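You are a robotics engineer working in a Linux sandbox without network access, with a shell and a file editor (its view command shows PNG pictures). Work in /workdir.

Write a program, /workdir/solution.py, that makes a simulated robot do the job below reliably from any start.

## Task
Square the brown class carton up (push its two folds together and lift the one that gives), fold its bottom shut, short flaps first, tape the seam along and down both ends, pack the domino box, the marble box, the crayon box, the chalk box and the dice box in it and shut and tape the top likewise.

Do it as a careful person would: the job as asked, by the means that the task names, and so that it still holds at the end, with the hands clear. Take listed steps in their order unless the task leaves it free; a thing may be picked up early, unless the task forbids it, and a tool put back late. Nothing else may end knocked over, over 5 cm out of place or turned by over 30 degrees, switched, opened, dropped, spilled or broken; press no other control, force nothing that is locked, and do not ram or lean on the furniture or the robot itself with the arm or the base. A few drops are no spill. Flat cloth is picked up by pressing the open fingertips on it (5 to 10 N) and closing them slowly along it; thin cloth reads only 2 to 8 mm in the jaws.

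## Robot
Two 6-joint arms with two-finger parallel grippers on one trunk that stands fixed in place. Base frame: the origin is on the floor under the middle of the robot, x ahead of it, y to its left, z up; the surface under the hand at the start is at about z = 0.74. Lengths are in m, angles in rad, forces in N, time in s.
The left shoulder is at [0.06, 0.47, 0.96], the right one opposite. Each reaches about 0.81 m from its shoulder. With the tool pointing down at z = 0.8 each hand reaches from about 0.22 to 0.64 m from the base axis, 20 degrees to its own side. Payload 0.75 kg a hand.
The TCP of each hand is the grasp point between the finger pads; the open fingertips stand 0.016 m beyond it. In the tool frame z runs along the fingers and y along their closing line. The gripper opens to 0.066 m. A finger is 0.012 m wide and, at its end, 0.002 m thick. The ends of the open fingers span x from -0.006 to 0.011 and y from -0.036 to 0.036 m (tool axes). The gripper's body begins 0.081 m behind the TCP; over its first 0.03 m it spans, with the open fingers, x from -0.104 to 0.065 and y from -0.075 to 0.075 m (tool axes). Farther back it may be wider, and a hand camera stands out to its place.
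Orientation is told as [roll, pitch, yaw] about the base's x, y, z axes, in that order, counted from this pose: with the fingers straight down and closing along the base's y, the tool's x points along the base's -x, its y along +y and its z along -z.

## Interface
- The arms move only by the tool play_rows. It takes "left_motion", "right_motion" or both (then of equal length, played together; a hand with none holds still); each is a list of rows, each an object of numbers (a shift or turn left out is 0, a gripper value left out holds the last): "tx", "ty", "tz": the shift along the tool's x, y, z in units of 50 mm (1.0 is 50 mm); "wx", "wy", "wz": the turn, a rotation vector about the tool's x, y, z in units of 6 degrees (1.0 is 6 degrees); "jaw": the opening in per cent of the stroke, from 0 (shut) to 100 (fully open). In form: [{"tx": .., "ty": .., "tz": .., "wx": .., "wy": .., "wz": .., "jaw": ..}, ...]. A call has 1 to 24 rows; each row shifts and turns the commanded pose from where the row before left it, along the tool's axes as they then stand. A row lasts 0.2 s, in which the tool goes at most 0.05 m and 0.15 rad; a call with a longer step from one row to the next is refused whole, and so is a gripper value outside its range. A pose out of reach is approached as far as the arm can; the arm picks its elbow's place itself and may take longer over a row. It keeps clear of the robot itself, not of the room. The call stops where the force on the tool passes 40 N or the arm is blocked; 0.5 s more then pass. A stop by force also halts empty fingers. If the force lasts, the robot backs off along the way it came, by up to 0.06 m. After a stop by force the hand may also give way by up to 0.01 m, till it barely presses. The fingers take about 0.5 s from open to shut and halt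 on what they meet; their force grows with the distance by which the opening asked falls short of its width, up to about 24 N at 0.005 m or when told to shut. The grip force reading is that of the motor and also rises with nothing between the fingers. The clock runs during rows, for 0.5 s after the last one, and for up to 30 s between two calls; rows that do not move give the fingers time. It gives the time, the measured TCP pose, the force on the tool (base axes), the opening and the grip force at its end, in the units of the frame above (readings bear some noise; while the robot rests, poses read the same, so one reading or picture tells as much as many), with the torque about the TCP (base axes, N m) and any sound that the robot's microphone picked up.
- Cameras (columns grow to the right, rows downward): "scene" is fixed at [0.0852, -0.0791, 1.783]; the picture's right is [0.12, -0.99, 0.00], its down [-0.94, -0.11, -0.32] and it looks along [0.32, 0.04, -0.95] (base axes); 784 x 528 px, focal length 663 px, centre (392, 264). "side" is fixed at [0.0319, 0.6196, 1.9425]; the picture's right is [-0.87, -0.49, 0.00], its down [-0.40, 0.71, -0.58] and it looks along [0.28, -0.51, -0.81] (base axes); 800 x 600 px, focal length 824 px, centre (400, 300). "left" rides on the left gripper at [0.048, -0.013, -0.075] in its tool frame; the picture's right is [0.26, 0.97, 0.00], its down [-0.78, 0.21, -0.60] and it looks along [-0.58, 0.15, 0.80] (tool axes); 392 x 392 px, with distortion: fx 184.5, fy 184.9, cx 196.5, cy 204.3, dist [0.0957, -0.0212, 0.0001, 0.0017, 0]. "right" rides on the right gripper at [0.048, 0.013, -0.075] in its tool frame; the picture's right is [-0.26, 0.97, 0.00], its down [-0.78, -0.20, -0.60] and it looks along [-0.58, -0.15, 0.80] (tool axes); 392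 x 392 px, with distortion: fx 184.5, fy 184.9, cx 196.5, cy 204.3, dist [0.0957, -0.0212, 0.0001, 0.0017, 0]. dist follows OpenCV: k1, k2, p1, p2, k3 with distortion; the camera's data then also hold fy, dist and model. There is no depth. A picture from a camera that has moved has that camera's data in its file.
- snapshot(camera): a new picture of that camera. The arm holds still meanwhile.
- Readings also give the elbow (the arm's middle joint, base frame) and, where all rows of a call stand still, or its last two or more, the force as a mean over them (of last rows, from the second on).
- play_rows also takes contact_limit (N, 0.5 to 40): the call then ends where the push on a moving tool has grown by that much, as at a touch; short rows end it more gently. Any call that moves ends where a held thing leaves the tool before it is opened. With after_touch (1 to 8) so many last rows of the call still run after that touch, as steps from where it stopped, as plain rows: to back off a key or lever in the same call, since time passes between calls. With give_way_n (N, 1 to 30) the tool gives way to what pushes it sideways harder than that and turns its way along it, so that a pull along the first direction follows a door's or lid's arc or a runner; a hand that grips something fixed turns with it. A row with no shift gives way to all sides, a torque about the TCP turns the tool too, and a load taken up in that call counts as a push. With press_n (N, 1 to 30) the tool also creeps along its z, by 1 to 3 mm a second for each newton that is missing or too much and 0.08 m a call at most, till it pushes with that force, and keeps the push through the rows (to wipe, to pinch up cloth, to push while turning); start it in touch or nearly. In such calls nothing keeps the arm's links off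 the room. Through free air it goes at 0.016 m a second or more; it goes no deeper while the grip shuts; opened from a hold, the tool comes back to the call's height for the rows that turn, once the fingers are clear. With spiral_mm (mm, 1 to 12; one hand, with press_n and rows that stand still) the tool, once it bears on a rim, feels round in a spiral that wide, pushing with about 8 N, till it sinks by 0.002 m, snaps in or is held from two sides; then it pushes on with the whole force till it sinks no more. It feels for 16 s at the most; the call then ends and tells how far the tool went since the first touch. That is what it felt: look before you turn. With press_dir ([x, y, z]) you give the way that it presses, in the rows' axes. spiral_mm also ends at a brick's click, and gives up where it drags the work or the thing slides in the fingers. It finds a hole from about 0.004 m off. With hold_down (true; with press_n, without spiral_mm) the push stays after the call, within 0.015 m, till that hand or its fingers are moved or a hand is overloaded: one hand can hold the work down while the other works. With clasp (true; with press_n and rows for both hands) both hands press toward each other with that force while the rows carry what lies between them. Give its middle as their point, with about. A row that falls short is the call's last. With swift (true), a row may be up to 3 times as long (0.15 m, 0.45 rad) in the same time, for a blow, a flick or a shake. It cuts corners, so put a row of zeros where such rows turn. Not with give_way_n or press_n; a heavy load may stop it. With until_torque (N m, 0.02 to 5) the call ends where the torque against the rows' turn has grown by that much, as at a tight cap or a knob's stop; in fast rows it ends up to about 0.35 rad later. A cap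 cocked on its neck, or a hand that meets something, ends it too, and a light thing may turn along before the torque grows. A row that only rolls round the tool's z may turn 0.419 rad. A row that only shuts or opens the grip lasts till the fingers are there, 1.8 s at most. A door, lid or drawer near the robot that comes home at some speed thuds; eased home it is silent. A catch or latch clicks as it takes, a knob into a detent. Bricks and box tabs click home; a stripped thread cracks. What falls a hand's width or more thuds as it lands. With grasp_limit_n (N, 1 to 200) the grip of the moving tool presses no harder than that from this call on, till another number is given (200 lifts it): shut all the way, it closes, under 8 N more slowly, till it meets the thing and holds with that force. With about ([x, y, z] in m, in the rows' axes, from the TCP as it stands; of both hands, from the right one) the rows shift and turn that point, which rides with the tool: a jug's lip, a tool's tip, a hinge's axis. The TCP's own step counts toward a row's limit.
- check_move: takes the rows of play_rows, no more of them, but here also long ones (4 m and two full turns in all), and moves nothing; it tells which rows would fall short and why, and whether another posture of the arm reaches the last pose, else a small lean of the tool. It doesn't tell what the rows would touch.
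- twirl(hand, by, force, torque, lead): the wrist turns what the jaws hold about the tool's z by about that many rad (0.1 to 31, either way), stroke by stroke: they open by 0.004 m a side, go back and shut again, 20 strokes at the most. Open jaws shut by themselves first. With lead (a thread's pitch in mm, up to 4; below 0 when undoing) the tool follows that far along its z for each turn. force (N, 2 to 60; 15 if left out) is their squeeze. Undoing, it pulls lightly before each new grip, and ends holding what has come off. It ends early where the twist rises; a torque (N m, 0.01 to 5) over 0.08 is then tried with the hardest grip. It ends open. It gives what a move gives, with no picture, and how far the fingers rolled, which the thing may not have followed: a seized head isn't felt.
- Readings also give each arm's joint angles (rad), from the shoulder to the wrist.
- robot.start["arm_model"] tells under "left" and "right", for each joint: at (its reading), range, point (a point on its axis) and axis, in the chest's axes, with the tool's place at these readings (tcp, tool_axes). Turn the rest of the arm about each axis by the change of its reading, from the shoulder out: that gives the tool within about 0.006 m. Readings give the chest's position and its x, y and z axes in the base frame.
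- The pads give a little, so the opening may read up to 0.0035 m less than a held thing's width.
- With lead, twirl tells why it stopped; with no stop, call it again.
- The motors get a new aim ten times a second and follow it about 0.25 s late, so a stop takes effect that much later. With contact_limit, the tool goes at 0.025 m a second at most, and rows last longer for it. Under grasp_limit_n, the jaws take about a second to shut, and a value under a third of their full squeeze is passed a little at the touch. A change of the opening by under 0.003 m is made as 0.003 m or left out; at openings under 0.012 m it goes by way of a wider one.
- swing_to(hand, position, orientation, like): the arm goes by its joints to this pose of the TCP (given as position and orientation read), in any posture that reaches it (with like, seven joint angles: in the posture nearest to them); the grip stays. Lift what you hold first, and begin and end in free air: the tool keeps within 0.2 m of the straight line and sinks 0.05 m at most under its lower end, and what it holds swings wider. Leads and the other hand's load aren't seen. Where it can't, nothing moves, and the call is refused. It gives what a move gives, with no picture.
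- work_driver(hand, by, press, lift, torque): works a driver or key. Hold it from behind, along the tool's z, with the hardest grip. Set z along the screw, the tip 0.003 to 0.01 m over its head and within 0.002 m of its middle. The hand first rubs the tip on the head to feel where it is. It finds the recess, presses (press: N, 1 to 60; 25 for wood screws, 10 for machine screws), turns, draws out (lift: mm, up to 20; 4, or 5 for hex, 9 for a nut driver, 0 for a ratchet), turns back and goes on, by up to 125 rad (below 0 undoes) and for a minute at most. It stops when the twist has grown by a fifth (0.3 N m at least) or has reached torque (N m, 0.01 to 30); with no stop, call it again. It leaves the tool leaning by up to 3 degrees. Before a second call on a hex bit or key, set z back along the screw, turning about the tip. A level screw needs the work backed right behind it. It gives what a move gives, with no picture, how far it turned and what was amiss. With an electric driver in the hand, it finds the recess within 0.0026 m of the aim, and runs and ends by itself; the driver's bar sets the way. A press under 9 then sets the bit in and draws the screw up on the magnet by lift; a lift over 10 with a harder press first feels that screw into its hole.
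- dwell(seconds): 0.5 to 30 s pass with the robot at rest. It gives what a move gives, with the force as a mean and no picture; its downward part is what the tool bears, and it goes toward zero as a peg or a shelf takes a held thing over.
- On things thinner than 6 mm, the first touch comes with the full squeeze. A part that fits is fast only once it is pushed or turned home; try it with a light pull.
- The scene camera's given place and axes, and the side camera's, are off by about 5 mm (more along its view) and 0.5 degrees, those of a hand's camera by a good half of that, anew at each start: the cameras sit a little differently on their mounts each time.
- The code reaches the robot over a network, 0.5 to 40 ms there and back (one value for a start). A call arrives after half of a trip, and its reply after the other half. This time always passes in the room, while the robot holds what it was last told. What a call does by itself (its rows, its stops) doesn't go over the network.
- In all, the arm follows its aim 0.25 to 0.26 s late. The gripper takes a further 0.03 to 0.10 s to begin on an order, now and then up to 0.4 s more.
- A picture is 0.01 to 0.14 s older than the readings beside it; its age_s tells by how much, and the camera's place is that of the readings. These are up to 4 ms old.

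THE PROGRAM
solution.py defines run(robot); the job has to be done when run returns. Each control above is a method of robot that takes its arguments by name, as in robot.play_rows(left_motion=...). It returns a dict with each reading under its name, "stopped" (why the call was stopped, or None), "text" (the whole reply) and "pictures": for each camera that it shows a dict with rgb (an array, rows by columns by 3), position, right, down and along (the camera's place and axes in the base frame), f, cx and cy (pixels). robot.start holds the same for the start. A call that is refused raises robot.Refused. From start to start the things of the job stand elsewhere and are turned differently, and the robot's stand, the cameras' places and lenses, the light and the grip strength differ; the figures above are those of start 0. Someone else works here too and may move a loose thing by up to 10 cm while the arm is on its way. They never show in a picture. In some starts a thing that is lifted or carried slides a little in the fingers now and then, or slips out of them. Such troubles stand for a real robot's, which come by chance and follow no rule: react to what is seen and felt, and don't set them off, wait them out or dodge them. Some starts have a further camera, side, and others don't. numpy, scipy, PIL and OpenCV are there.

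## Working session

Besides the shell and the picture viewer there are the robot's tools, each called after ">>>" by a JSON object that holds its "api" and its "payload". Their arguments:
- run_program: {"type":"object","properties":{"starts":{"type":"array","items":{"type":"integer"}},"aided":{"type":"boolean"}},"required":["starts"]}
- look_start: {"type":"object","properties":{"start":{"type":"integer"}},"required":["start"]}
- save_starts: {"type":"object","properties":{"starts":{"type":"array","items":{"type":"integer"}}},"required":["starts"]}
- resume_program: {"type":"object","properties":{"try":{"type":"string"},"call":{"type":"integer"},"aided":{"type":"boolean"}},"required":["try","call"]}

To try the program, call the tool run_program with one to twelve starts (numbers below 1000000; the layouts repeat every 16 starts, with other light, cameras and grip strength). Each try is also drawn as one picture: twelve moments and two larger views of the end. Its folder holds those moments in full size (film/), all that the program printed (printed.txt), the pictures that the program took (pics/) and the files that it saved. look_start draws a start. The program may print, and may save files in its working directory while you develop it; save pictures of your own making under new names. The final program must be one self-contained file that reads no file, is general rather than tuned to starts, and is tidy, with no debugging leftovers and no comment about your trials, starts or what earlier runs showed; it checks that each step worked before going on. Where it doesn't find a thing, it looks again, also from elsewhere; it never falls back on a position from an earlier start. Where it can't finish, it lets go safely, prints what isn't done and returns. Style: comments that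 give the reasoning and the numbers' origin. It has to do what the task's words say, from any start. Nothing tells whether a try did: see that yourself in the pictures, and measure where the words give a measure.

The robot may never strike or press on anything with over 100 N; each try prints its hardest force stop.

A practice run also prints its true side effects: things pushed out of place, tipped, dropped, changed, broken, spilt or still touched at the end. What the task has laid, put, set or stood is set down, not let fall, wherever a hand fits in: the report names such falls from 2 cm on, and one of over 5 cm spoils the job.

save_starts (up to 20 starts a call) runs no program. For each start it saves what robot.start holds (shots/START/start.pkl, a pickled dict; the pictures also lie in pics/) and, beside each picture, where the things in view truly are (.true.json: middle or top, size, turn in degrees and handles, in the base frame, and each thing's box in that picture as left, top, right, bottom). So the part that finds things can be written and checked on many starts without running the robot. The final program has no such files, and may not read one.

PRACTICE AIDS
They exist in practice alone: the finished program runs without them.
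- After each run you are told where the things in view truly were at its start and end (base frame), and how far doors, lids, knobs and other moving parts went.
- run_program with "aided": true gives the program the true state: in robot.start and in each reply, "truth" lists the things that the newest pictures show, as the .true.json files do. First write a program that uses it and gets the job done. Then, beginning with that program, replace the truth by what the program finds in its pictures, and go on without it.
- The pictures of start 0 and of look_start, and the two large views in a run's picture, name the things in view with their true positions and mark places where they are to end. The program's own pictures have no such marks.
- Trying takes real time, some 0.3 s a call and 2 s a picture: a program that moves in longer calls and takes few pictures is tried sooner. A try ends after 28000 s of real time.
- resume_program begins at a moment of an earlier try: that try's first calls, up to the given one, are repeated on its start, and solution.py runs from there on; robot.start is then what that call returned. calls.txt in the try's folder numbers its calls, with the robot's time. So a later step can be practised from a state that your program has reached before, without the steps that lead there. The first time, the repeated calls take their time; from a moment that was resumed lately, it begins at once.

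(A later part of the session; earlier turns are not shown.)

>>> {"api": "run_program", "payload": {"starts": [0,3,4,5,8,10,11,14,15,17], "aided": true}}

```text
start 0: the program ran to its end; ended at 2026 s after 1207 calls; force stops 0; side effects: none; picture: runs/110_start0/film.png
truly, at the start (base frame, m): brown class carton middle [0.387, -0.092, 0.742], turned -76.0 degrees; domino box middle [0.543, 0.148, 0.767], turned 0.0 degrees; brown class carton inside top [0.344, -0.103, 0.828], turned -76.0 degrees; marble box middle [0.41, 0.13, 0.768], turned -7.0 degrees; crayon box middle [0.422, 0.299, 0.763], turned -5.0 degrees; chalk box middle [0.549, 0.248, 0.762], turned 2.0 degrees; dice box middle [0.419, 0.213, 0.765], turned -1.0 degrees; brown class carton left bottom flap middle [0.292, -0.079, 0.749], turned to 0.0 degrees (shut 90.0, open 0.0); brown class carton front bottom flap middle [0.296, -0.114, 0.742], turned to 0.0 degrees (shut 90.0, open 0.0); brown class carton left wall middle [0.379, -0.058, 0.749], turned to 2.0 degrees (shut 90.0, open 0.0); goods board middle [0.485, 0.211, 0.744], turned -93.0 degrees; brown class carton back bottom flap middle [0.337, -0.279, 0.752], turned to 0.0 degrees (shut 90.0, open 0.0); brown class carton back wall middle [0.428, -0.257, 0.752], turned to 178.0 degrees (shut 90.0, open 0.0); brown class carton left top flap middle [0.466, -0.036, 0.749], turned to 0.0 degrees (shut 90.0, open 0.0); brown class carton front top flap middle [0.479, -0.07, 0.742], turned to 0.0 degrees (shut 90.0, open 0.0); brown class carton back top flap middle [0.519, -0.234, 0.752], turned to 0.0 degrees (shut 90.0, open 0.0)
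truly, at the end (base frame, m): brown class carton middle [0.426, -0.098, 0.792], turned -48.0 degrees; domino box middle [0.421, -0.164, 0.765], turned 133.0 degrees; brown class carton inside top [0.362, -0.156, 0.748], turned -48.0 degrees; marble box middle [0.375, -0.235, 0.766], turned 133.0 degrees; crayon box middle [0.29, -0.14, 0.761], turned 133.0 degrees; chalk box middle [0.35, -0.08, 0.76], turned -47.0 degrees; dice box middle [0.297, -0.143, 0.791], turned -47.0 degrees; blue tape gun middle [0.449, -0.551, 0.769], turned 10.0 degrees
truly, parts that move: brown class carton left bottom flap turns from 90 (shut) to 0 (open) degrees: 0 at the start, -5.5 to 127.2 on the way, 89.7 at the end; brown class carton front bottom flap turns from 90 (shut) to 0 (open) degrees: 0 at the start, -25.4 to 90.3 on the way, 90 at the end; brown class carton left wall turns from 90 (shut) to 0 (open) degrees: 2 at the start, 2 to 135 on the way, 90.1 at the end; brown class carton back bottom flap turns from 90 (shut) to 0 (open) degrees: 0 at the start, -30.4 to 90.3 on the way, 90 at the end; brown class carton back wall turns from 90 (shut) to 0 (open) degrees: 178 at the start, 45 to 178 on the way, 89.9 at the end; brown class carton left top flap turns from 90 (shut) to 0 (open) degrees: 0 at the start, -1.4 to 107.4 on the way, 90 at the end; brown class carton front top flap turns from 90 (shut) to 0 (open) degrees: 0 at the start, -25.7 to 90.3 on the way, 90.3 at the end; brown class carton back top flap turns from 90 (shut) to 0 (open) degrees: 0 at the start, -29.8 to 90.3 on the way, 90.2 at the end
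Trying to square the carton up: stopped in row 3 (right hand): the arm was blocked (hand on something outside); the commanded pose is now the measured one.

start 3: the program ran to its end; ended at 3481 s after 2325 calls; force stops 1, the hardest at 40 N; side effects: none; picture: runs/110_start3/film.png
truly, at the start (base frame, m): brown class carton middle [0.429, -0.06, 0.742], turned -119.0 degrees; domino box middle [0.53, 0.341, 0.767], turned 161.0 degrees; brown class carton inside top [0.39, -0.038, 0.828], turned -119.0 degrees; marble box middle [0.662, 0.316, 0.768], turned 154.0 degrees; crayon box middle [0.597, 0.159, 0.763], turned 156.0 degrees; chalk box middle [0.493, 0.248, 0.762], turned 163.0 degrees; dice box middle [0.627, 0.239, 0.765], turned 160.0 degrees; brown class carton back bottom flap middle [0.263, -0.162, 0.752], turned to 0.0 degrees (shut 90.0, open 0.0); brown class carton front bottom flap middle [0.347, -0.014, 0.742], turned to 0.0 degrees (shut 90.0, open 0.0); brown class carton left bottom flap middle [0.367, 0.014, 0.749], turned to 0.0 degrees (shut 90.0, open 0.0); brown class carton back wall middle [0.345, -0.208, 0.752], turned to 178.0 degrees (shut 90.0, open 0.0); brown class carton left wall middle [0.446, -0.03, 0.749], turned to 2.0 degrees (shut 90.0, open 0.0); brown class carton back top flap middle [0.427, -0.254, 0.752], turned to 0.0 degrees (shut 90.0, open 0.0); brown class carton front top flap middle [0.51, -0.106, 0.742], turned to 0.0 degrees (shut 90.0, open 0.0); brown class carton left top flap middle [0.524, -0.074, 0.749], turned to 0.0 degrees (shut 90.0, open 0.0)
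truly, at the end (base frame, m): brown class carton middle [0.297, -0.219, 0.792], turned 132.0 degrees; domino box middle [0.297, -0.151, 0.765], turned -49.0 degrees; brown class carton inside top [0.361, -0.161, 0.748], turned 132.0 degrees; marble box middle [0.345, -0.079, 0.766], turned 130.0 degrees; crayon box middle [0.429, -0.166, 0.761], turned -50.0 degrees; chalk box middle [0.366, -0.228, 0.76], turned -49.0 degrees; dice box middle [0.422, -0.163, 0.791], turned -49.0 degrees
truly, parts that move: brown class carton back bottom flap turns from 90 (shut) to 0 (open) degrees: 0 at the start, -31 to 90.3 on the way, 90 at the end; brown class carton front bottom flap turns from 90 (shut) to 0 (open) degrees: 0 at the start, -21.6 to 90.3 on the way, 90 at the end; brown class carton left bottom flap turns from 90 (shut) to 0 (open) degrees: 0 at the start, -9.2 to 124.4 on the way, 89.7 at the end; brown class carton back wall turns from 90 (shut) to 0 (open) degrees: 178 at the start, 45 to 178 on the way, 91.7 at the end; brown class carton left wall turns from 90 (shut) to 0 (open) degrees: 2 at the start, 2 to 135 on the way, 88.3 at the end; brown class carton back top flap turns from 90 (shut) to 0 (open) degrees: 0 at the start, -29.6 to 90.3 on the way, 90.3 at the end; brown class carton front top flap turns from 90 (shut) to 0 (open) degrees: 0 at the start, -22.1 to 90.3 on the way, 90.2 at the end; brown class carton left top flap turns from 90 (shut) to 0 (open) degrees: 0 at the start, -1 to 110.9 on the way, 90 at the end
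Trying to shut the bottom and tape one half of it: it found no way there; nothing moved.
Trying to shut the bottom and tape one half of it: the tape does not reach down the end.
Trying to shut the bottom and tape one half of it: the tape does not take on the end.
Trying to tape the other half of the bottom: the roller does not meet the carton.
Trying to tape the other half of the bottom: the roller does not meet the carton.
Trying to tape the other half of the bottom: the roller does not meet the carton.
Trying to tape the other half of the bottom: the roller does not meet the carton.
Trying to tape the other half of the bottom: the roller does not meet the carton.
Trying to pack the domino box: stopped in row 6 (right hand): the held thing left the tool; the commanded pose is now the measured one.
Trying to pack the crayon box: stopped in row 5 (right hand): the held thing left the tool; the commanded pose is now the measured one.
Trying to shut the top and tape one half of it: there is nothing under the left hand to press on.
Trying to shut the top and tape one half of it: the gun has turned in the fingers.
Trying to shut the top and tape one half of it: the roller does not meet the carton.
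Trying to shut the top and tape one half of it: the roller does not meet the carton.
While coming away: stopped in row 1 (right hand): the force on the tool passed its limit at 40 N (the readings are from after the stop); the commanded pose is now the measured one.
Trying to shut the top and tape one half of it: the roller does not meet the carton.
Trying to shut the top and tape one half of it: the roller does not meet the carton.
failed 13 Snag('given up')

start 4: the program ran to its end; ended at 867 s after 537 calls; force stops 0; side effects: none; picture: runs/110_start4/film.png
truly, at the start (base frame, m): brown class carton middle [0.433, -0.124, 0.742], turned -82.0 degrees; domino box middle [0.551, 0.311, 0.767], turned 123.0 degrees; brown class carton inside top [0.389, -0.131, 0.828], turned -82.0 degrees; marble box middle [0.641, 0.21, 0.768], turned 116.0 degrees; crayon box middle [0.493, 0.126, 0.763], turned 118.0 degrees; chalk box middle [0.465, 0.26, 0.762], turned 125.0 degrees; dice box middle [0.566, 0.171, 0.765], turned 122.0 degrees; brown class carton left bottom flap middle [0.339, -0.102, 0.749], turned to 0.0 degrees (shut 90.0, open 0.0); brown class carton front bottom flap middle [0.34, -0.137, 0.742], turned to 0.0 degrees (shut 90.0, open 0.0); brown class carton left wall middle [0.428, -0.089, 0.749], turned to 2.0 degrees (shut 90.0, open 0.0); brown class carton back bottom flap middle [0.364, -0.306, 0.752], turned to 0.0 degrees (shut 90.0, open 0.0); brown class carton back wall middle [0.457, -0.292, 0.752], turned to 178.0 degrees (shut 90.0, open 0.0); brown class carton left top flap middle [0.517, -0.077, 0.749], turned to 0.0 degrees (shut 90.0, open 0.0); brown class carton front top flap middle [0.526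, -0.111, 0.742], turned to 0.0 degrees (shut 90.0, open 0.0); brown class carton back top flap middle [0.55, -0.279, 0.752], turned to 0.0 degrees (shut 90.0, open 0.0); blue tape gun middle [0.502, -0.491, 0.769], turned 7.0 degrees
truly, at the end (base frame, m): brown class carton middle [0.285, -0.207, 0.876], turned -54.0 degrees; domino box middle [0.552, 0.311, 0.767], turned 123.0 degrees; brown class carton inside top [0.355, -0.157, 0.921], turned -54.0 degrees; marble box middle [0.641, 0.211, 0.768], turned 116.0 degrees; crayon box middle [0.493, 0.126, 0.763], turned 118.0 degrees; chalk box middle [0.465, 0.261, 0.762], turned 125.0 degrees; dice box middle [0.566, 0.172, 0.765], turned 122.0 degrees
truly, parts that move: brown class carton left bottom flap turns from 90 (shut) to 0 (open) degrees: 0 at the start, -9.8 to 126.1 on the way, 89.9 at the end; brown class carton front bottom flap turns from 90 (shut) to 0 (open) degrees: 0 at the start, -26.7 to 90.3 on the way, 90.2 at the end; brown class carton left wall turns from 90 (shut) to 0 (open) degrees: 2 at the start, 2 to 135 on the way, 87.7 at the end; brown class carton back bottom flap turns from 90 (shut) to 0 (open) degrees: 0 at the start, -29.1 to 90.3 on the way, 90.2 at the end; brown class carton back wall turns from 90 (shut) to 0 (open) degrees: 178 at the start, 45 to 178 on the way, 92.3 at the end; brown class carton left top flap turns from 90 (shut) to 0 (open) degrees: 0 at the start, -1.3 to 0.1 on the way, -0.6 at the end; brown class carton front top flap turns from 90 (shut) to 0 (open) degrees: 0 at the start, -2.4 to 5.7 on the way, -0.6 at the end; brown class carton back top flap turns from 90 (shut) to 0 (open) degrees: 0 at the start, -2.4 to 17.4 on the way, 6.4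 at the end
Trying to shut the bottom and tape one half of it: the end of the carton has got out of the gun's reach.
Trying to shut the bottom and tape one half of it: the roller is caught.
Trying to shut the bottom and tape one half of it: stopped in row 1 (right hand): the held thing left the tool; the commanded pose is now the measured one.
Trying to shut the bottom and tape one half of it: the tape gun is not to be seen.
Trying to shut the bottom and tape one half of it: the tape gun is not to be seen.
Trying to shut the bottom and tape one half of it: the tape gun is not to be seen.
failed 4 Snag('given up')

start 5: the program ran to its end; ended at 2423 s after 1476 calls; force stops 0; side effects: none; picture: runs/110_start5/film.png
truly, at the start (base frame, m): brown class carton middle [0.368, -0.253, 0.742], turned -68.0 degrees; domino box middle [0.436, 0.147, 0.767], turned -155.0 degrees; brown class carton inside top [0.327, -0.27, 0.828], turned -68.0 degrees; marble box middle [0.549, 0.22, 0.768], turned -162.0 degrees; crayon box middle [0.61, 0.061, 0.763], turned -160.0 degrees; chalk box middle [0.473, 0.054, 0.762], turned -153.0 degrees; dice box middle [0.576, 0.14, 0.765], turned -156.0 degrees; brown class carton left wall middle [0.355, -0.221, 0.749], turned to 2.0 degrees (shut 90.0, open 0.0); brown class carton left bottom flap middle [0.272, -0.255, 0.749], turned to 0.0 degrees (shut 90.0, open 0.0); brown class carton left top flap middle [0.438, -0.187, 0.749], turned to 0.0 degrees (shut 90.0, open 0.0); brown class carton front bottom flap middle [0.281, -0.289, 0.742], turned to 0.0 degrees (shut 90.0, open 0.0); brown class carton front top flap middle [0.455, -0.218, 0.742], turned to 0.0 degrees (shut 90.0, open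 0.0); brown class carton back wall middle [0.432, -0.411, 0.752], turned to 178.0 degrees (shut 90.0, open 0.0); brown class carton back bottom flap middle [0.345, -0.446, 0.752], turned to 0.0 degrees (shut 90.0, open 0.0); brown class carton back top flap middle [0.519, -0.375, 0.752], turned to 0.0 degrees (shut 90.0, open 0.0)
truly, at the end (base frame, m): brown class carton middle [0.307, -0.272, 0.792], turned 146.0 degrees; domino box middle [0.296, -0.207, 0.765], turned -34.0 degrees; brown class carton inside top [0.356, -0.2, 0.748], turned 146.0 degrees; marble box middle [0.328, -0.127, 0.766], turned 145.0 degrees; crayon box middle [0.432, -0.194, 0.761], turned -35.0 degrees; chalk box middle [0.383, -0.267, 0.76], turned -35.0 degrees; dice box middle [0.423, -0.192, 0.791], turned -34.0 degrees; brown class carton front top flap middle [0.305, -0.275, 0.886], turned to -5.0 degrees (shut 90.0, open 0.0)
truly, parts that move: brown class carton left wall turns from 90 (shut) to 0 (open) degrees: 2 at the start, 2 to 135 on the way, 89.6 at the end; brown class carton left bottom flap turns from 90 (shut) to 0 (open) degrees: 0 at the start, -6.7 to 126.6 on the way, 89.7 at the end; brown class carton left top flap turns from 90 (shut) to 0 (open) degrees: 0 at the start, -1 to 110.8 on the way, 83.2 at the end; brown class carton front bottom flap turns from 90 (shut) to 0 (open) degrees: 0 at the start, -25 to 90.3 on the way, 90 at the end; brown class carton front top flap turns from 90 (shut) to 0 (open) degrees: 0 at the start, -23.2 to 5.4 on the way, -5 at the end; brown class carton back wall turns from 90 (shut) to 0 (open) degrees: 178 at the start, 45 to 178 on the way, 90.4 at the end; brown class carton back bottom flap turns from 90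 (shut) to 0 (open) degrees: 0 at the start, -26.5 to 90.3 on the way, 90 at the end; brown class carton back top flap turns from 90 (shut) to 0 (open) degrees: 0 at the start, -27.3 to 54.6 on the way, 24 at the end
Trying to shut the bottom and tape one half of it: it found no way there; nothing moved.
Trying to tape the other half of the bottom: the tape does not reach down the end.
Trying to pack the domino box: the domino box is not where it was.
Trying to pack the domino box: the domino box is not where it was.
Trying to pack the domino box: the domino box is not where it was.
Trying to pack the domino box: the domino box is not where it was.
Trying to pack the domino box: the domino box is not where it was.
Trying to shut the top and tape one half of it: there is nothing under the left hand to press on.
Trying to shut the top and tape one half of it: there is nothing under the left hand to press on.
Trying to shut the top and tape one half of it: there is nothing under the left hand to press on.
Trying to shut the top and tape one half of it: there is nothing under the left hand to press on.
Trying to shut the top and tape one half of it: there is nothing under the left hand to press on.
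Trying to shut the top and tape one half of it: the carton has slid from under the left hand.
failed 13 Snag('given up')

start 8: the program ran to its end; ended at 2205 s after 1347 calls; force stops 0; side effects: none; picture: runs/110_start8/film.png
truly, at the start (base frame, m): brown class carton middle [0.438, -0.16, 0.742], turned -100.0 degrees; domino box middle [0.448, 0.252, 0.767], turned 175.0 degrees; brown class carton inside top [0.394, -0.152, 0.828], turned -100.0 degrees; marble box middle [0.583, 0.259, 0.768], turned 168.0 degrees; crayon box middle [0.556, 0.091, 0.763], turned 170.0 degrees; chalk box middle [0.434, 0.153, 0.762], turned 177.0 degrees; dice box middle [0.567, 0.176, 0.765], turned 174.0 degrees; brown class carton left bottom flap middle [0.355, -0.11, 0.749], turned to 0.0 degrees (shut 90.0, open 0.0); brown class carton front bottom flap middle [0.345, -0.144, 0.742], turned to 0.0 degrees (shut 90.0, open 0.0); brown class carton left wall middle [0.444, -0.125, 0.749], turned to 2.0 degrees (shut 90.0, open 0.0); brown class carton back bottom flap middle [0.316, -0.311, 0.752], turned to 0.0 degrees (shut 90.0, open 0.0); brown class carton left top flap middle [0.533, -0.141, 0.749], turned to 0.0 degrees (shut 90.0, open 0.0); brown class carton front top flap middle [0.53, -0.176, 0.742], turned to 0.0 degrees (shut 90.0, open 0.0); brown class carton back wall middle [0.409, -0.327, 0.752], turned to 178.0 degrees (shut 90.0, open 0.0); brown class carton right bottom flap middle [0.314, -0.347, 0.745], turned to -0.0 degrees (shut 90.0, open 0.0); brown class carton right wall middle [0.403, -0.362, 0.745], turned to 2.0 degrees (shut 90.0, open 0.0)
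truly, at the end (base frame, m): brown class carton middle [0.432, -0.1, 0.792], turned -48.0 degrees; domino box middle [0.43, -0.161, 0.765], turned 128.0 degrees; brown class carton inside top [0.368, -0.158, 0.748], turned -48.0 degrees; marble box middle [0.383, -0.233, 0.766], turned -49.0 degrees; crayon box middle [0.302, -0.14, 0.761], turned 132.0 degrees; chalk box middle [0.356, -0.087, 0.76], turned -51.0 degrees; dice box middle [0.309, -0.148, 0.791], turned 132.0 degrees
truly, parts that move: brown class carton left bottom flap turns from 90 (shut) to 0 (open) degrees: 0 at the start, -0.8 to 125.7 on the way, 89.7 at the end; brown class carton front bottom flap turns from 90 (shut) to 0 (open) degrees: 0 at the start, -30 to 90.3 on the way, 90 at the end; brown class carton left wall turns from 90 (shut) to 0 (open) degrees: 2 at the start, 2 to 135 on the way, 88.4 at the end; brown class carton back bottom flap turns from 90 (shut) to 0 (open) degrees: 0 at the start, -29 to 90.3 on the way, 90 at the end; brown class carton left top flap turns from 90 (shut) to 0 (open) degrees: 0 at the start, -1.2 to 108.9 on the way, 90 at the end; brown class carton front top flap turns from 90 (shut) to 0 (open) degrees: 0 at the start, -22.7 to 90.3 on the way, 90.3 at the end; brown class carton back wall turns from 90 (shut) to 0 (open) degrees: 178 at the start, 45 to 178 on the way, 91.6 at the end; brown class carton right bottom flap turns from 90 (shut) to 0 (open) degrees: -0 at the start, -1.1 to 115.3 on the way, 89.7 at the end
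Trying to shut the bottom and tape one half of it: it found no way there; nothing moved.
Trying to shut the bottom and tape one half of it: the roller is caught.
Trying to pack the domino box: stopped in row 8 (left hand): the held thing left the tool; the commanded pose is now the measured one.
Trying to pack the marble box: stopped in row 6 (left hand): the held thing left the tool; the commanded pose is now the measured one.
Trying to pack the crayon box: stopped in row 7 (left hand): the held thing left the tool; the commanded pose is now the measured one.
Trying to shut the top and tape one half of it: there is nothing under the left hand to press on.

start 10: the program ran to its end; ended at 2399 s after 1444 calls; force stops 2, the hardest at 40 N; side effects: none; picture: runs/110_start10/film.png
truly, at the start (base frame, m): brown class carton middle [0.469, -0.203, 0.742], turned -63.0 degrees; domino box middle [0.53, 0.037, 0.767], turned -16.0 degrees; brown class carton inside top [0.43, -0.223, 0.828], turned -63.0 degrees; marble box middle [0.397, 0.056, 0.768], turned -23.0 degrees; crayon box middle [0.454, 0.216, 0.763], turned -21.0 degrees; chalk box middle [0.563, 0.132, 0.762], turned -14.0 degrees; dice box middle [0.428, 0.134, 0.765], turned -17.0 degrees; brown class carton left bottom flap middle [0.373, -0.212, 0.749], turned to 0.0 degrees (shut 90.0, open 0.0); goods board middle [0.491, 0.114, 0.744], turned -109.0 degrees; brown class carton front bottom flap middle [0.386, -0.246, 0.742], turned to 0.0 degrees (shut 90.0, open 0.0); brown class carton left wall middle [0.454, -0.172, 0.749], turned to 2.0 degrees (shut 90.0, open 0.0); brown class carton left top flap middle [0.534, -0.131, 0.749], turned to 0.0 degrees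 (shut 90.0, open 0.0); brown class carton back bottom flap middle [0.462, -0.397, 0.752], turned to 0.0 degrees (shut 90.0, open 0.0); brown class carton front top flap middle [0.553, -0.161, 0.742], turned to 0.0 degrees (shut 90.0, open 0.0); brown class carton back wall middle [0.546, -0.355, 0.752], turned to 178.0 degrees (shut 90.0, open 0.0); brown class carton right bottom flap middle [0.482, -0.427, 0.745], turned to -0.0 degrees (shut 90.0, open 0.0)
truly, at the end (base frame, m): brown class carton middle [0.434, -0.106, 0.792], turned -46.0 degrees; domino box middle [0.434, -0.18, 0.765], turned 133.0 degrees; brown class carton inside top [0.371, -0.166, 0.748], turned -46.0 degrees; marble box middle [0.391, -0.25, 0.766], turned 135.0 degrees; crayon box middle [0.304, -0.154, 0.761], turned 136.0 degrees; chalk box middle [0.362, -0.093, 0.76], turned -44.0 degrees; dice box middle [0.311, -0.156, 0.791], turned -45.0 degrees; blue tape gun middle [0.471, -0.607, 0.769], turned 9.0 degrees
truly, parts that move: brown class carton left bottom flap turns from 90 (shut) to 0 (open) degrees: 0 at the start, -7.3 to 125.4 on the way, 89.7 at the end; brown class carton front bottom flap turns from 90 (shut) to 0 (open) degrees: 0 at the start, -24.5 to 90.3 on the way, 90 at the end; brown class carton left wall turns from 90 (shut) to 0 (open) degrees: 2 at the start, 2 to 135 on the way, 89.9 at the end; brown class carton left top flap turns from 90 (shut) to 0 (open) degrees: 0 at the start, -1.2 to 109.7 on the way, 89.9 at the end; brown class carton back bottom flap turns from 90 (shut) to 0 (open) degrees: 0 at the start, -31 to 90.3 on the way, 90 at the end; brown class carton front top flap turns from 90 (shut) to 0 (open) degrees: 0 at the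 start, -22 to 90.2 on the way, 90.2 at the end; brown class carton back wall turns from 90 (shut) to 0 (open) degrees: 178 at the start, 45 to 178 on the way, 90.1 at the end; brown class carton right bottom flap turns from 90 (shut) to 0 (open) degrees: -0 at the start, -0 to 117.1 on the way, 89.7 at the end
Trying to tape the other half of the bottom: the roller does not meet the carton.
Trying to pack the crayon box: stopped in row 1 (left hand): the force on the tool passed its limit at 40 N (the readings are from after the stop); the commanded pose is now the measured one.
Trying to shut the top and tape one half of it: the carton has slid from under the left hand.
Trying to shut the top and tape one half of it: stopped in row 1 (right hand): the force on the tool passed its limit at 40 N (the readings are from after the stop); the commanded pose is now the measured one.

start 11: the program ran to its end; ended at 2307 s after 1467 calls; force stops 0; side effects: none; picture: runs/110_start11/film.png
truly, at the start (base frame, m): brown class carton middle [0.43, -0.121, 0.742], turned -102.0 degrees; domino box middle [0.586, 0.092, 0.767], turned -6.0 degrees; brown class carton inside top [0.386, -0.111, 0.828], turned -102.0 degrees; marble box middle [0.452, 0.086, 0.768], turned -13.0 degrees; crayon box middle [0.479, 0.254, 0.763], turned -11.0 degrees; chalk box middle [0.601, 0.191, 0.762], turned -4.0 degrees; dice box middle [0.468, 0.168, 0.765], turned -7.0 degrees; brown class carton left bottom flap middle [0.35, -0.067, 0.749], turned to 0.0 degrees (shut 90.0, open 0.0); brown class carton front bottom flap middle [0.338, -0.101, 0.742], turned to 0.0 degrees (shut 90.0, open 0.0); brown class carton left wall middle [0.437, -0.087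, 0.749], turned to 2.0 degrees (shut 90.0, open 0.0); brown class carton back bottom flap middle [0.302, -0.267, 0.752], turned to 0.0 degrees (shut 90.0, open 0.0); brown class carton back wall middle [0.394, -0.287, 0.752], turned to 178.0 degrees (shut 90.0, open 0.0); brown class carton left top flap middle [0.525, -0.106, 0.749], turned to 0.0 degrees (shut 90.0, open 0.0); brown class carton front top flap middle [0.522, -0.141, 0.742], turned to 0.0 degrees (shut 90.0, open 0.0); brown class carton back top flap middle [0.485, -0.307, 0.752], turned to 0.0 degrees (shut 90.0, open 0.0); goods board middle [0.534, 0.16, 0.744], turned -99.0 degrees
truly, at the end (base frame, m): brown class carton middle [0.424, -0.106, 0.792], turned -48.0 degrees; domino box middle [0.42, -0.168, 0.765], turned 125.0 degrees; brown class carton inside top [0.36, -0.164, 0.748], turned -48.0 degrees; marble box middle [0.38, -0.249, 0.766], turned 132.0 degrees; crayon box middle [0.294, -0.144, 0.761], turned 134.0 degrees; chalk box middle [0.349, -0.091, 0.76], turned -54.0 degrees; dice box middle [0.301, -0.149, 0.791], turned -46.0 degrees
truly, parts that move: brown class carton left bottom flap turns from 90 (shut) to 0 (open) degrees: 0 at the start, -3 to 126.1 on the way, 89.7 at the end; brown class carton front bottom flap turns from 90 (shut) to 0 (open) degrees: 0 at the start, -27.1 to 90.3 on the way, 90 at the end; brown class carton left wall turns from 90 (shut) to 0 (open) degrees: 2 at the start, 2 to 135 on the way, 88.5 at the end; brown class carton back bottom flap turns from 90 (shut) to 0 (open) degrees: 0 at the start, -29.7 to 90.3 on the way, 90 at the end; brown class carton back wall turns from 90 (shut) to 0 (open) degrees: 178 at the start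, 45 to 178 on the way, 91.5 at the end; brown class carton left top flap turns from 90 (shut) to 0 (open) degrees: 0 at the start, -1.5 to 109.2 on the way, 89.9 at the end; brown class carton front top flap turns from 90 (shut) to 0 (open) degrees: 0 at the start, -25.5 to 90.3 on the way, 90.2 at the end; brown class carton back top flap turns from 90 (shut) to 0 (open) degrees: 0 at the start, -29 to 90.3 on the way, 90.2 at the end
Trying to shut the bottom and tape one half of it: the roller is caught.
Trying to shut the bottom and tape one half of it: the roller does not meet the carton.
Trying to shut the bottom and tape one half of it: the roller does not meet the carton.
Trying to pack the domino box: stopped in row 6 (left hand): the held thing left the tool; the commanded pose is now the measured one.

start 14: the program ran to its end; ended at 2700 s after 1773 calls; force stops 0; side effects: none; picture: runs/110_start14/film.png
truly, at the start (base frame, m): brown class carton middle [0.386, -0.141, 0.742], turned -107.0 degrees; domino box middle [0.382, 0.201, 0.767], turned -174.0 degrees; brown class carton inside top [0.344, -0.128, 0.828], turned -107.0 degrees; marble box middle [0.513, 0.234, 0.768], turned 179.0 degrees; crayon box middle [0.52, 0.064, 0.763], turned -179.0 degrees; chalk box middle [0.388, 0.101, 0.762], turned -172.0 degrees; dice box middle [0.513, 0.15, 0.765], turned -175.0 degrees; brown class carton front top flap middle [0.476, -0.168, 0.742], turned to 0.0 degrees (shut 90.0, open 0.0); brown class carton left top flap middle [0.482, -0.134, 0.749], turned to 0.0 degrees (shut 90.0, open 0.0); brown class carton left wall middle [0.396, -0.107, 0.749], turned to 2.0 degrees (shut 90.0, open 0.0); brown class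 carton back top flap middle [0.426, -0.331, 0.752], turned to 0.0 degrees (shut 90.0, open 0.0); brown class carton back wall middle [0.336, -0.303, 0.752], turned to 178.0 degrees (shut 90.0, open 0.0); brown class carton front bottom flap middle [0.296, -0.113, 0.742], turned to 0.0 degrees (shut 90.0, open 0.0); brown class carton left bottom flap middle [0.311, -0.081, 0.749], turned to 0.0 degrees (shut 90.0, open 0.0); goods board middle [0.448, 0.144, 0.744], turned 93.0 degrees; brown class carton back bottom flap middle [0.246, -0.275, 0.752], turned to 0.0 degrees (shut 90.0, open 0.0)
truly, at the end (base frame, m): brown class carton middle [0.433, -0.1, 0.792], turned -47.0 degrees; domino box middle [0.424, -0.17, 0.765], turned 129.0 degrees; brown class carton inside top [0.37, -0.159, 0.748], turned -47.0 degrees; marble box middle [0.382, -0.241, 0.766], turned -48.0 degrees; crayon box middle [0.297, -0.142, 0.761], turned 134.0 degrees; chalk box middle [0.355, -0.093, 0.76], turned -52.0 degrees; dice box middle [0.302, -0.15, 0.791], turned 134.0 degrees; blue tape gun middle [0.406, -0.537, 0.769], turned -15.0 degrees
truly, parts that move: brown class carton front top flap turns from 90 (shut) to 0 (open) degrees: 0 at the start, -26 to 90.3 on the way, 90.2 at the end; brown class carton left top flap turns from 90 (shut) to 0 (open) degrees: 0 at the start, -0.8 to 108.1 on the way, 90 at the end; brown class carton left wall turns from 90 (shut) to 0 (open) degrees: 2 at the start, 2 to 135 on the way, 90.6 at the end; brown class carton back top flap turns from 90 (shut) to 0 (open) degrees: 0 at the start, -29.6 to 90.3 on the way, 90.2 at the end; brown class carton back wall turns from 90 (shut) to 0 (open) degrees: 178 at the start,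 45 to 178 on the way, 89.4 at the end; brown class carton front bottom flap turns from 90 (shut) to 0 (open) degrees: 0 at the start, -27.2 to 90.3 on the way, 90 at the end; brown class carton left bottom flap turns from 90 (shut) to 0 (open) degrees: 0 at the start, -4.1 to 125.7 on the way, 89.7 at the end; brown class carton back bottom flap turns from 90 (shut) to 0 (open) degrees: 0 at the start, -28.8 to 90.3 on the way, 90 at the end
Trying to square the carton up: the carton has not opened.
Trying to tape the other half of the bottom: the roller does not meet the carton.
Trying to pack the marble box: the marble box is not where it was.
Trying to shut the top and tape one half of it: there is nothing under the left hand to press on.
Trying to shut the top and tape one half of it: the tape does not take on the seam.
Trying to shut the top and tape one half of it: the roller does not meet the carton.

start 15: the program ran to its end; ended at 2324 s after 1447 calls; force stops 0; side effects: none; picture: runs/110_start15/film.png
truly, at the start (base frame, m): domino box middle [0.48, 0.326, 0.767], turned 138.0 degrees; brown class carton inside top [0.398, -0.085, 0.828], turned -98.0 degrees; marble box middle [0.592, 0.252, 0.768], turned 131.0 degrees; crayon box middle [0.471, 0.133, 0.763], turned 133.0 degrees; chalk box middle [0.41, 0.255, 0.762], turned 140.0 degrees; dice box middle [0.53, 0.195, 0.765], turned 137.0 degrees; brown class carton left bottom flap middle [0.358, -0.044, 0.749], turned to 0.0 degrees (shut 90.0, open 0.0); brown class carton front bottom flap middle [0.349, -0.078, 0.742], turned to 0.0 degrees (shut 90.0, open 0.0); goods board middle [0.482, 0.24, 0.744], turned 45.0 degrees; brown class carton back bottom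 flap middle [0.325, -0.246, 0.752], turned to 0.0 degrees (shut 90.0, open 0.0); brown class carton left wall middle [0.447, -0.057, 0.749], turned to 2.0 degrees (shut 90.0, open 0.0); brown class carton right bottom flap middle [0.323, -0.282, 0.745], turned to -0.0 degrees (shut 90.0, open 0.0); brown class carton back wall middle [0.417, -0.26, 0.752], turned to 178.0 degrees (shut 90.0, open 0.0); brown class carton left top flap middle [0.536, -0.07, 0.749], turned to 0.0 degrees (shut 90.0, open 0.0); brown class carton right wall middle [0.412, -0.295, 0.745], turned to 2.0 degrees (shut 90.0, open 0.0); brown class carton front top flap middle [0.535, -0.105, 0.742], turned to 0.0 degrees (shut 90.0, open 0.0)
truly, at the end (base frame, m): brown class carton middle [0.424, -0.102, 0.792], turned -48.0 degrees; domino box middle [0.428, -0.167, 0.765], turned 131.0 degrees; brown class carton inside top [0.359, -0.159, 0.748], turned -48.0 degrees; marble box middle [0.376, -0.244, 0.766], turned -49.0 degrees; crayon box middle [0.287, -0.143, 0.761], turned 133.0 degrees; chalk box middle [0.35, -0.086, 0.76], turned -48.0 degrees; dice box middle [0.298, -0.149, 0.791], turned 134.0 degrees; blue tape gun middle [0.433, -0.491, 0.769], turned -12.0 degrees
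truly, parts that move: brown class carton left bottom flap turns from 90 (shut) to 0 (open) degrees: 0 at the start, -5.7 to 127.1 on the way, 89.7 at the end; brown class carton front bottom flap turns from 90 (shut) to 0 (open) degrees: 0 at the start, -26.3 to 90.3 on the way, 90 at the end; brown class carton back bottom flap turns from 90 (shut) to 0 (open) degrees: 0 at the start, -28.2 to 90.3 on the way, 90 at the end; brown class carton left wall turns from 90 (shut) to 0 (open) degrees: 2 at the start, 2 to 135 on the way, 87.9 at the end; brown class carton right bottom flap turns from 90 (shut) to 0 (open) degrees: -0 at the start, -0 to 116.3 on the way, 89.7 at the end; brown class carton back wall turns from 90 (shut) to 0 (open) degrees: 178 at the start, 45 to 178 on the way, 92.1 at the end; brown class carton left top flap turns from 90 (shut) to 0 (open) degrees: 0 at the start, -1.2 to 108.6 on the way, 90 at the end; brown class carton right wall turns from 90 (shut) to 0 (open) degrees: 2 at the start, 2 to 135 on the way, 87.9 at the end
Trying to shut the bottom and tape one half of it: it found no way there; nothing moved.
Trying to tape the other half of the bottom: the roller does not meet the carton.
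While coming away: stopped in row 1 (right hand): the held thing left the tool; the commanded pose is now the measured one.
Trying to shut the top and tape one half of it: there is nothing under the left hand to press on.

start 17: the program ran to its end; ended at 479 s after 217 calls; force stops 0; side effects: none; picture: runs/110_start17/film.png
truly, at the start (base frame, m): brown class carton middle [0.468, -0.177, 0.742], turned -106.0 degrees; domino box middle [0.64, 0.069, 0.767], turned -27.0 degrees; brown class carton inside top [0.426, -0.165, 0.828], turned -106.0 degrees; marble box middle [0.512, 0.112, 0.768], turned -34.0 degrees; crayon box middle [0.599, 0.259, 0.763], turned -32.0 degrees; chalk box middle [0.69, 0.156, 0.762], turned -25.0 degrees; dice box middle [0.558, 0.183, 0.765], turned -28.0 degrees; brown class carton back bottom flap middle [0.331, -0.315, 0.752], turned to 0.0 degrees (shut 90.0, open 0.0); brown class carton front bottom flap middle [0.378, -0.152, 0.742], turned to 0.0 degrees (shut 90.0, open 0.0); brown class carton left bottom flap middle [0.392, -0.119, 0.749], turned to 0.0 degrees (shut 90.0, open 0.0); brown class carton back wall middle [0.422, -0.341, 0.752], turned to 178.0 degrees (shut 90.0, open 0.0); brown class carton left wall middle [0.478, -0.144, 0.749], turned to 2.0 degrees (shut 90.0, open 0.0); brown class carton back top flap middle [0.512, -0.367, 0.752], turned to 0.0 degrees (shut 90.0, open 0.0); brown class carton front top flap middle [0.559, -0.203, 0.742], turned to 0.0 degrees (shut 90.0, open 0.0); brown class carton left top flap middle [0.565, -0.169, 0.749], turned to 0.0 degrees (shut 90.0, open 0.0)
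truly, at the end (base frame, m): brown class carton middle [0.409, -0.123, 0.742], turned -101.0 degrees; domino box middle [0.64, 0.069, 0.767], turned -27.0 degrees; brown class carton inside top [0.365, -0.115, 0.828], turned -101.0 degrees; marble box middle [0.512, 0.112, 0.768], turned -34.0 degrees; crayon box middle [0.599, 0.259, 0.763], turned -32.0 degrees; chalk box middle [0.69, 0.156, 0.762], turned -25.0 degrees; dice box middle [0.558, 0.183, 0.765], turned -28.0 degrees
truly, parts that move: brown class carton back bottom flap turns from 90 (shut) to 0 (open) degrees: 0 at the start, 0 to 0.2 on the way, 0.2 at the end; brown class carton front bottom flap turns from 90 (shut) to 0 (open) degrees: 0 at the start, 0 to 0.6 on the way, 0.4 at the end; brown class carton left bottom flap turns from 90 (shut) to 0 (open) degrees: 0 at the start, 0 to 0 on the way, 0 at the end; brown class carton back wall turns from 90 (shut) to 0 (open) degrees: 178 at the start, 66.1 to 178 on the way, 149.4 at the end; brown class carton left wall turns from 90 (shut) to 0 (open) degrees: 2 at the start, 2 to 113.9 on the way, 30.6 at the end; brown class carton back top flap turns from 90 (shut) to 0 (open) degrees: 0 at the start, 0 to 0 on the way, 0 at the end; brown class carton front top flap turns from 90 (shut) to 0 (open) degrees: 0 at the start, 0 to 0.8 on the way, 0.8 at the end; brown class carton left top flap turns from 90 (shut) to 0 (open) degrees: 0 at the start, 0 to 0 on the way, 0 at the end
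Trying to square the carton up: the folds were not felt between the hands.
Trying to square the carton up: the folds were not felt between the hands.
Trying to stand the carton up: there is no room to stand the carton up.
Trying to stand the carton up: there is no room to stand the carton up.
Trying to stand the carton up: there is no room to stand the carton up.
Trying to stand the carton up: there is no room to stand the carton up.
Trying to stand the carton up: there is no room to stand the carton up.
Trying to stand the carton up: there is no room to stand the carton up.
failed 2 Snag('given up')
```

```bash
cd /workdir; ls runs | tail -15; wc src/*; cat src/35_tape.py
```

```text
105_start9
106_start15
107_start15
108_start15
109_start15
110_start0
110_start10
110_start11
110_start14
110_start15
110_start17
110_start3
110_start4
110_start5
110_start8
    10     47    334 src/00_head.py
   364   2218  17179 src/10_arms.py
   213   1409   9856 src/20_things.py
   184   1488   9647 src/30_poses.py
   404   2899  23867 src/32_eyes.py
   178   1253   9710 src/35_tape.py
   929   5349  50478 src/40_job.py
  2282  14663 121071 total


# ---------------------------------------------------------------- taping
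@dataclass
class Face:
    """A face of the carton that takes tape, in the carton's (u, n, z). The tilt is one at which the roller alone
    touches it. The tape takes from about 5 N on, and the squeeze is how far the soft arm has to be sent in for that.
    Under that load the arm gives way across the seam by the drift."""
    origin: np.ndarray
    along: np.ndarray
    out: np.ndarray
    tilt: float
    squeeze: float
    drift: float

    def place(self, along, side, off):
        return self.origin + along * self.along + side * Y + (ROLLER_RADIUS + off) * self.out


TOP, END = Face(np.zeros(3), X, Z, 66, 0.024, 0.008), Face(LENGTH / 2 * X, Z, X, 144, 0.023, -0.005)
RIP_EVERY = 0.02       # the reel is heard each time that this much tape has been laid on the seam


def gun_room(carton, face, along):
    return reach('right', [holding(gun_pose(carton, face.place(along, 0, 0.03), min(face.tilt, 135)))])


class Taper:
    """Rolls tape onto the seam. The roller is 0.2 m from the fingers and so up to 0.02 m from where it is read,
    while the tape takes only within 0.013 m of the seam. So it goes by ear: the reel rips only while tape is laid.
    The roller is never steered under load, for 2 N across it turn the gun in the fingers."""

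    def __init__(self, arms, carton):
        self.arms, self.carton = arms, carton
        self.top, self.handle = replace(TOP), arms.width('right')
        self.place, self.tilt = np.array([0.07, 0, 0.1]), self.top.tilt       # where the roller is sent
        self.side = 0.011        # how far beside the seam the roller reads when it is on it
        self.level = 0.005       # and how high it reads when it is on the top
        self.ripped_at = np.inf  # where along the top the reel was last heard
        self.sag = np.zeros(3)
        self.give = 0.0005       # by how much the gun may lever the fingers apart
        arms.travel({'right': holding(gun_pose(carton, self.place, self.tilt))})
        self.move([(np.array([0.07, 0, 0.075]), self.tilt)])
        self.sag = Z * (self.place - self.read())[2]

    def read(self):
        return (held(self.arms.pose('right'))[0] - self.carton.at(0)) @ turn(Z, self.carton.yaw)

    def move(self, stations, step=0.012):
        """Send the roller on straight lines through these (place, tilt)."""
        poses = []
        for place, tilt in stations:
            for part in np.linspace(0, 1, 2 + int(abs(tilt - self.tilt) / 8))[1:]:
                # Beyond the right end the arm is at full stretch; with the gun less steep the hand stays nearer.
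                choice = [holding(gun_pose(self.carton, self.place + part * (place - self.place), self.tilt + part * (tilt - self.tilt) - less))
                          for less in range(0, 31, 2)]
                poses.append(roomiest(choice, lambda pose, floor: reach('right', [pose]), 'move the gun', 0.03 if tilt > 90 else 0.005, -np.inf))
            self.place, self.tilt = place, tilt
        self.arms.follow({'right': poses}, step=step)

    def fly(self, *stations, step=0.02):
        """Through free air by these (u, z, tilt), reckoned from the top as it was felt."""
        self.move([(np.array([u, self.side, z + self.level]) + self.sag, tilt) for u, z, tilt in stations], step)

    def rips(self):
        count, self.arms.sounds = self.arms.sounds.count('rip'), []
        return count

    def pried(self):
        """From 7 N or so on, the gun levers the fingers apart, and would next turn in them."""
        return self.arms.width('right') > self.handle + self.give

    def press_on(self, face, along, side, hover=0.015):
        """Returns how far beside `side` the roller has come to bear."""
        goal = face.place(along, side - face.drift, hover) + self.level * Z
        self.move([(goal + self.sag, face.tilt)], step=0.02)
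        self.handle = self.arms.width('right')
        for done in range(14):
            if (self.read() - face.place(along, side, 0)) @ face.out < -0.02:
                break       # it has missed the face, or the gun has turned in the fingers
            error = goal - self.read()
            error -= face.out * (error @ face.out)
            lack = face.squeeze - (self.read() + self.sag - self.place) @ face.out
            if lack < 0.003 or self.pried():
                beside = self.read()[1] - side
                face.drift += 0.6 * beside
                if face is self.top:
                    self.level = self.read()[2] - ROLLER_RADIUS
                return beside
            # It gets over its place while it is still free.
            free = lack > 0.7 * face.squeeze
            inward = min(lack, 0.014) if done > 2 or np.linalg.norm(error) < 0.004 or not free else 0
            self.move([(self.place + 0.7 * error * free - inward * face.out, face.tilt)])
        raise Snag('the roller does not meet the carton')

    def press_true(self, face, along, side, hover=0.015):
        if abs(self.press_on(face, along, side, hover)) > 0.005:
            self.lift(face)
            self.press_on(face, along, side, hover)

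    def lift(self, face):
        self.move([(self.place + (face.squeeze + 0.02) * face.out, face.tilt)])

    def roll(self, face, end, step):
        """Roll toward `end`. Yields where the roller is after each step, and whether it has run off an edge."""
        forth, track = np.sign(end - self.read() @ face.along) * face.along, [self.read()] * 2
        while (end * face.along - track[-1]) @ forth > 0:
            if (self.place - self.sag - track[-1]) @ forth > 0.05:
                raise Snag('the roller is caught')
            self.move([(self.place + step * forth, face.tilt)])
            track.append(self.read())
            yield track[-1] @ face.along, (track[-3] - track[-1]) @ face.out > 0.007

    def find_seam(self, near):
        """Dab the top in a row across the seam; the seam is in the middle of the dabs that take. The reel rips only
        on a new spot, so the row is staggered."""
        sides, taken = {}, []
        for index in sorted(range(-5, 6), key=abs):
            if not taken or index - 1 in taken or index + 1 in taken:
                spot = max(np.clip(near, 0.0, 0.02) + np.array([-0.008, 0.04]), key=lambda spot: abs(spot + 0.008 - self.ripped_at))
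                self.rips()
                self.press_on(self.top, spot, self.side + 0.008 * index)
                along, sides[index], _ = self.read()
                if self.rips():
                    taken.append(index)
                    self.ripped_at = along
                note('   dab', spot, index, self.read(), index in taken)
                self.lift(self.top)
        if not taken:
            raise Snag('the tape does not take on the seam')
        self.side = np.mean([sides.get(end + step, sides[end]) for end, out in ((min(taken), -1), (max(taken), 1)) for step in (0, out)])

    def draw(self, start):
        """Lay tape on the top from `start` to the right edge. Where the reel falls silent the roller has left
        the seam: that is found anew, and the gap is done again."""
        for _ in range(4):
            self.press_true(self.top, start, self.side)
            self.ripped_at = start = self.read()[0]
            whole = True
            for at, off_edge in self.roll(self.top, 0.17, 0.009):
                note('   top', at, self.read(), self.arms.sounds, off_edge, self.arms.force('right'))
                if off_edge and at < LENGTH / 2 - 0.02:
                    raise Snag('the gun has turned in the fingers')
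                if off_edge:
                    break
                self.ripped_at = at if self.rips() else self.ripped_at
                # There is more way between two rips while the gun leans into the stroke, and at the edge.
                whole = at - self.ripped_at < (2.6 if at > 0.09 or at - start < 0.05 else 1.8) * RIP_EVERY
                if not whole:
                    break
            self.lift(self.top)
            if whole:
                return
            start = max(start, self.ripped_at - 0.015)
            self.find_seam(start)
        raise Snag('the roller keeps leaving the seam')

    def end(self, start, stop):
        """Tape the upper half of the right end in one stroke downward; the lower half takes the other side's tape.
        Under the load the gun rocks, so that the roller is some 6 mm lower than it reads."""
        for aside, harder in (-0.002, 0), (-0.004, 0.004), (-0.014, 0.004), (0.011, 0.004), (0, 0.007):
            face, self.give = replace(END, squeeze=END.squeeze + harder), 0.0012 if harder else 0.0005
            self.fly((0.17, 0.05, 95))
            self.rips()
            self.press_true(face, start, self.side + aside, 0.025)
            count = self.rips()
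            note('   bite', face.squeeze, face.drift, self.read(), count, self.arms.force('right') @ turn(Z, self.carton.yaw), self.arms.width('right') * 10)
            for at, _ in self.roll(face, self.level + stop, 0.006):
                count += self.rips()
                # The push falls off as the arm sinks, and is made up.
                if self.arms.force('right') @ self.carton.u < 6 and not self.pried():
                    self.place = self.place - 0.0012 * face.out
                note('   end', at, self.read(), count, self.arms.force('right') @ turn(Z, self.carton.yaw), self.arms.width('right') * 10)
            self.lift(face)
            self.fly((0.175, -0.015, 112), step=0.004)      # near full stretch, the shoulder lifts the gun only slowly
            if count >= 2:
                return
        raise Snag('the tape does not take on the end')
```

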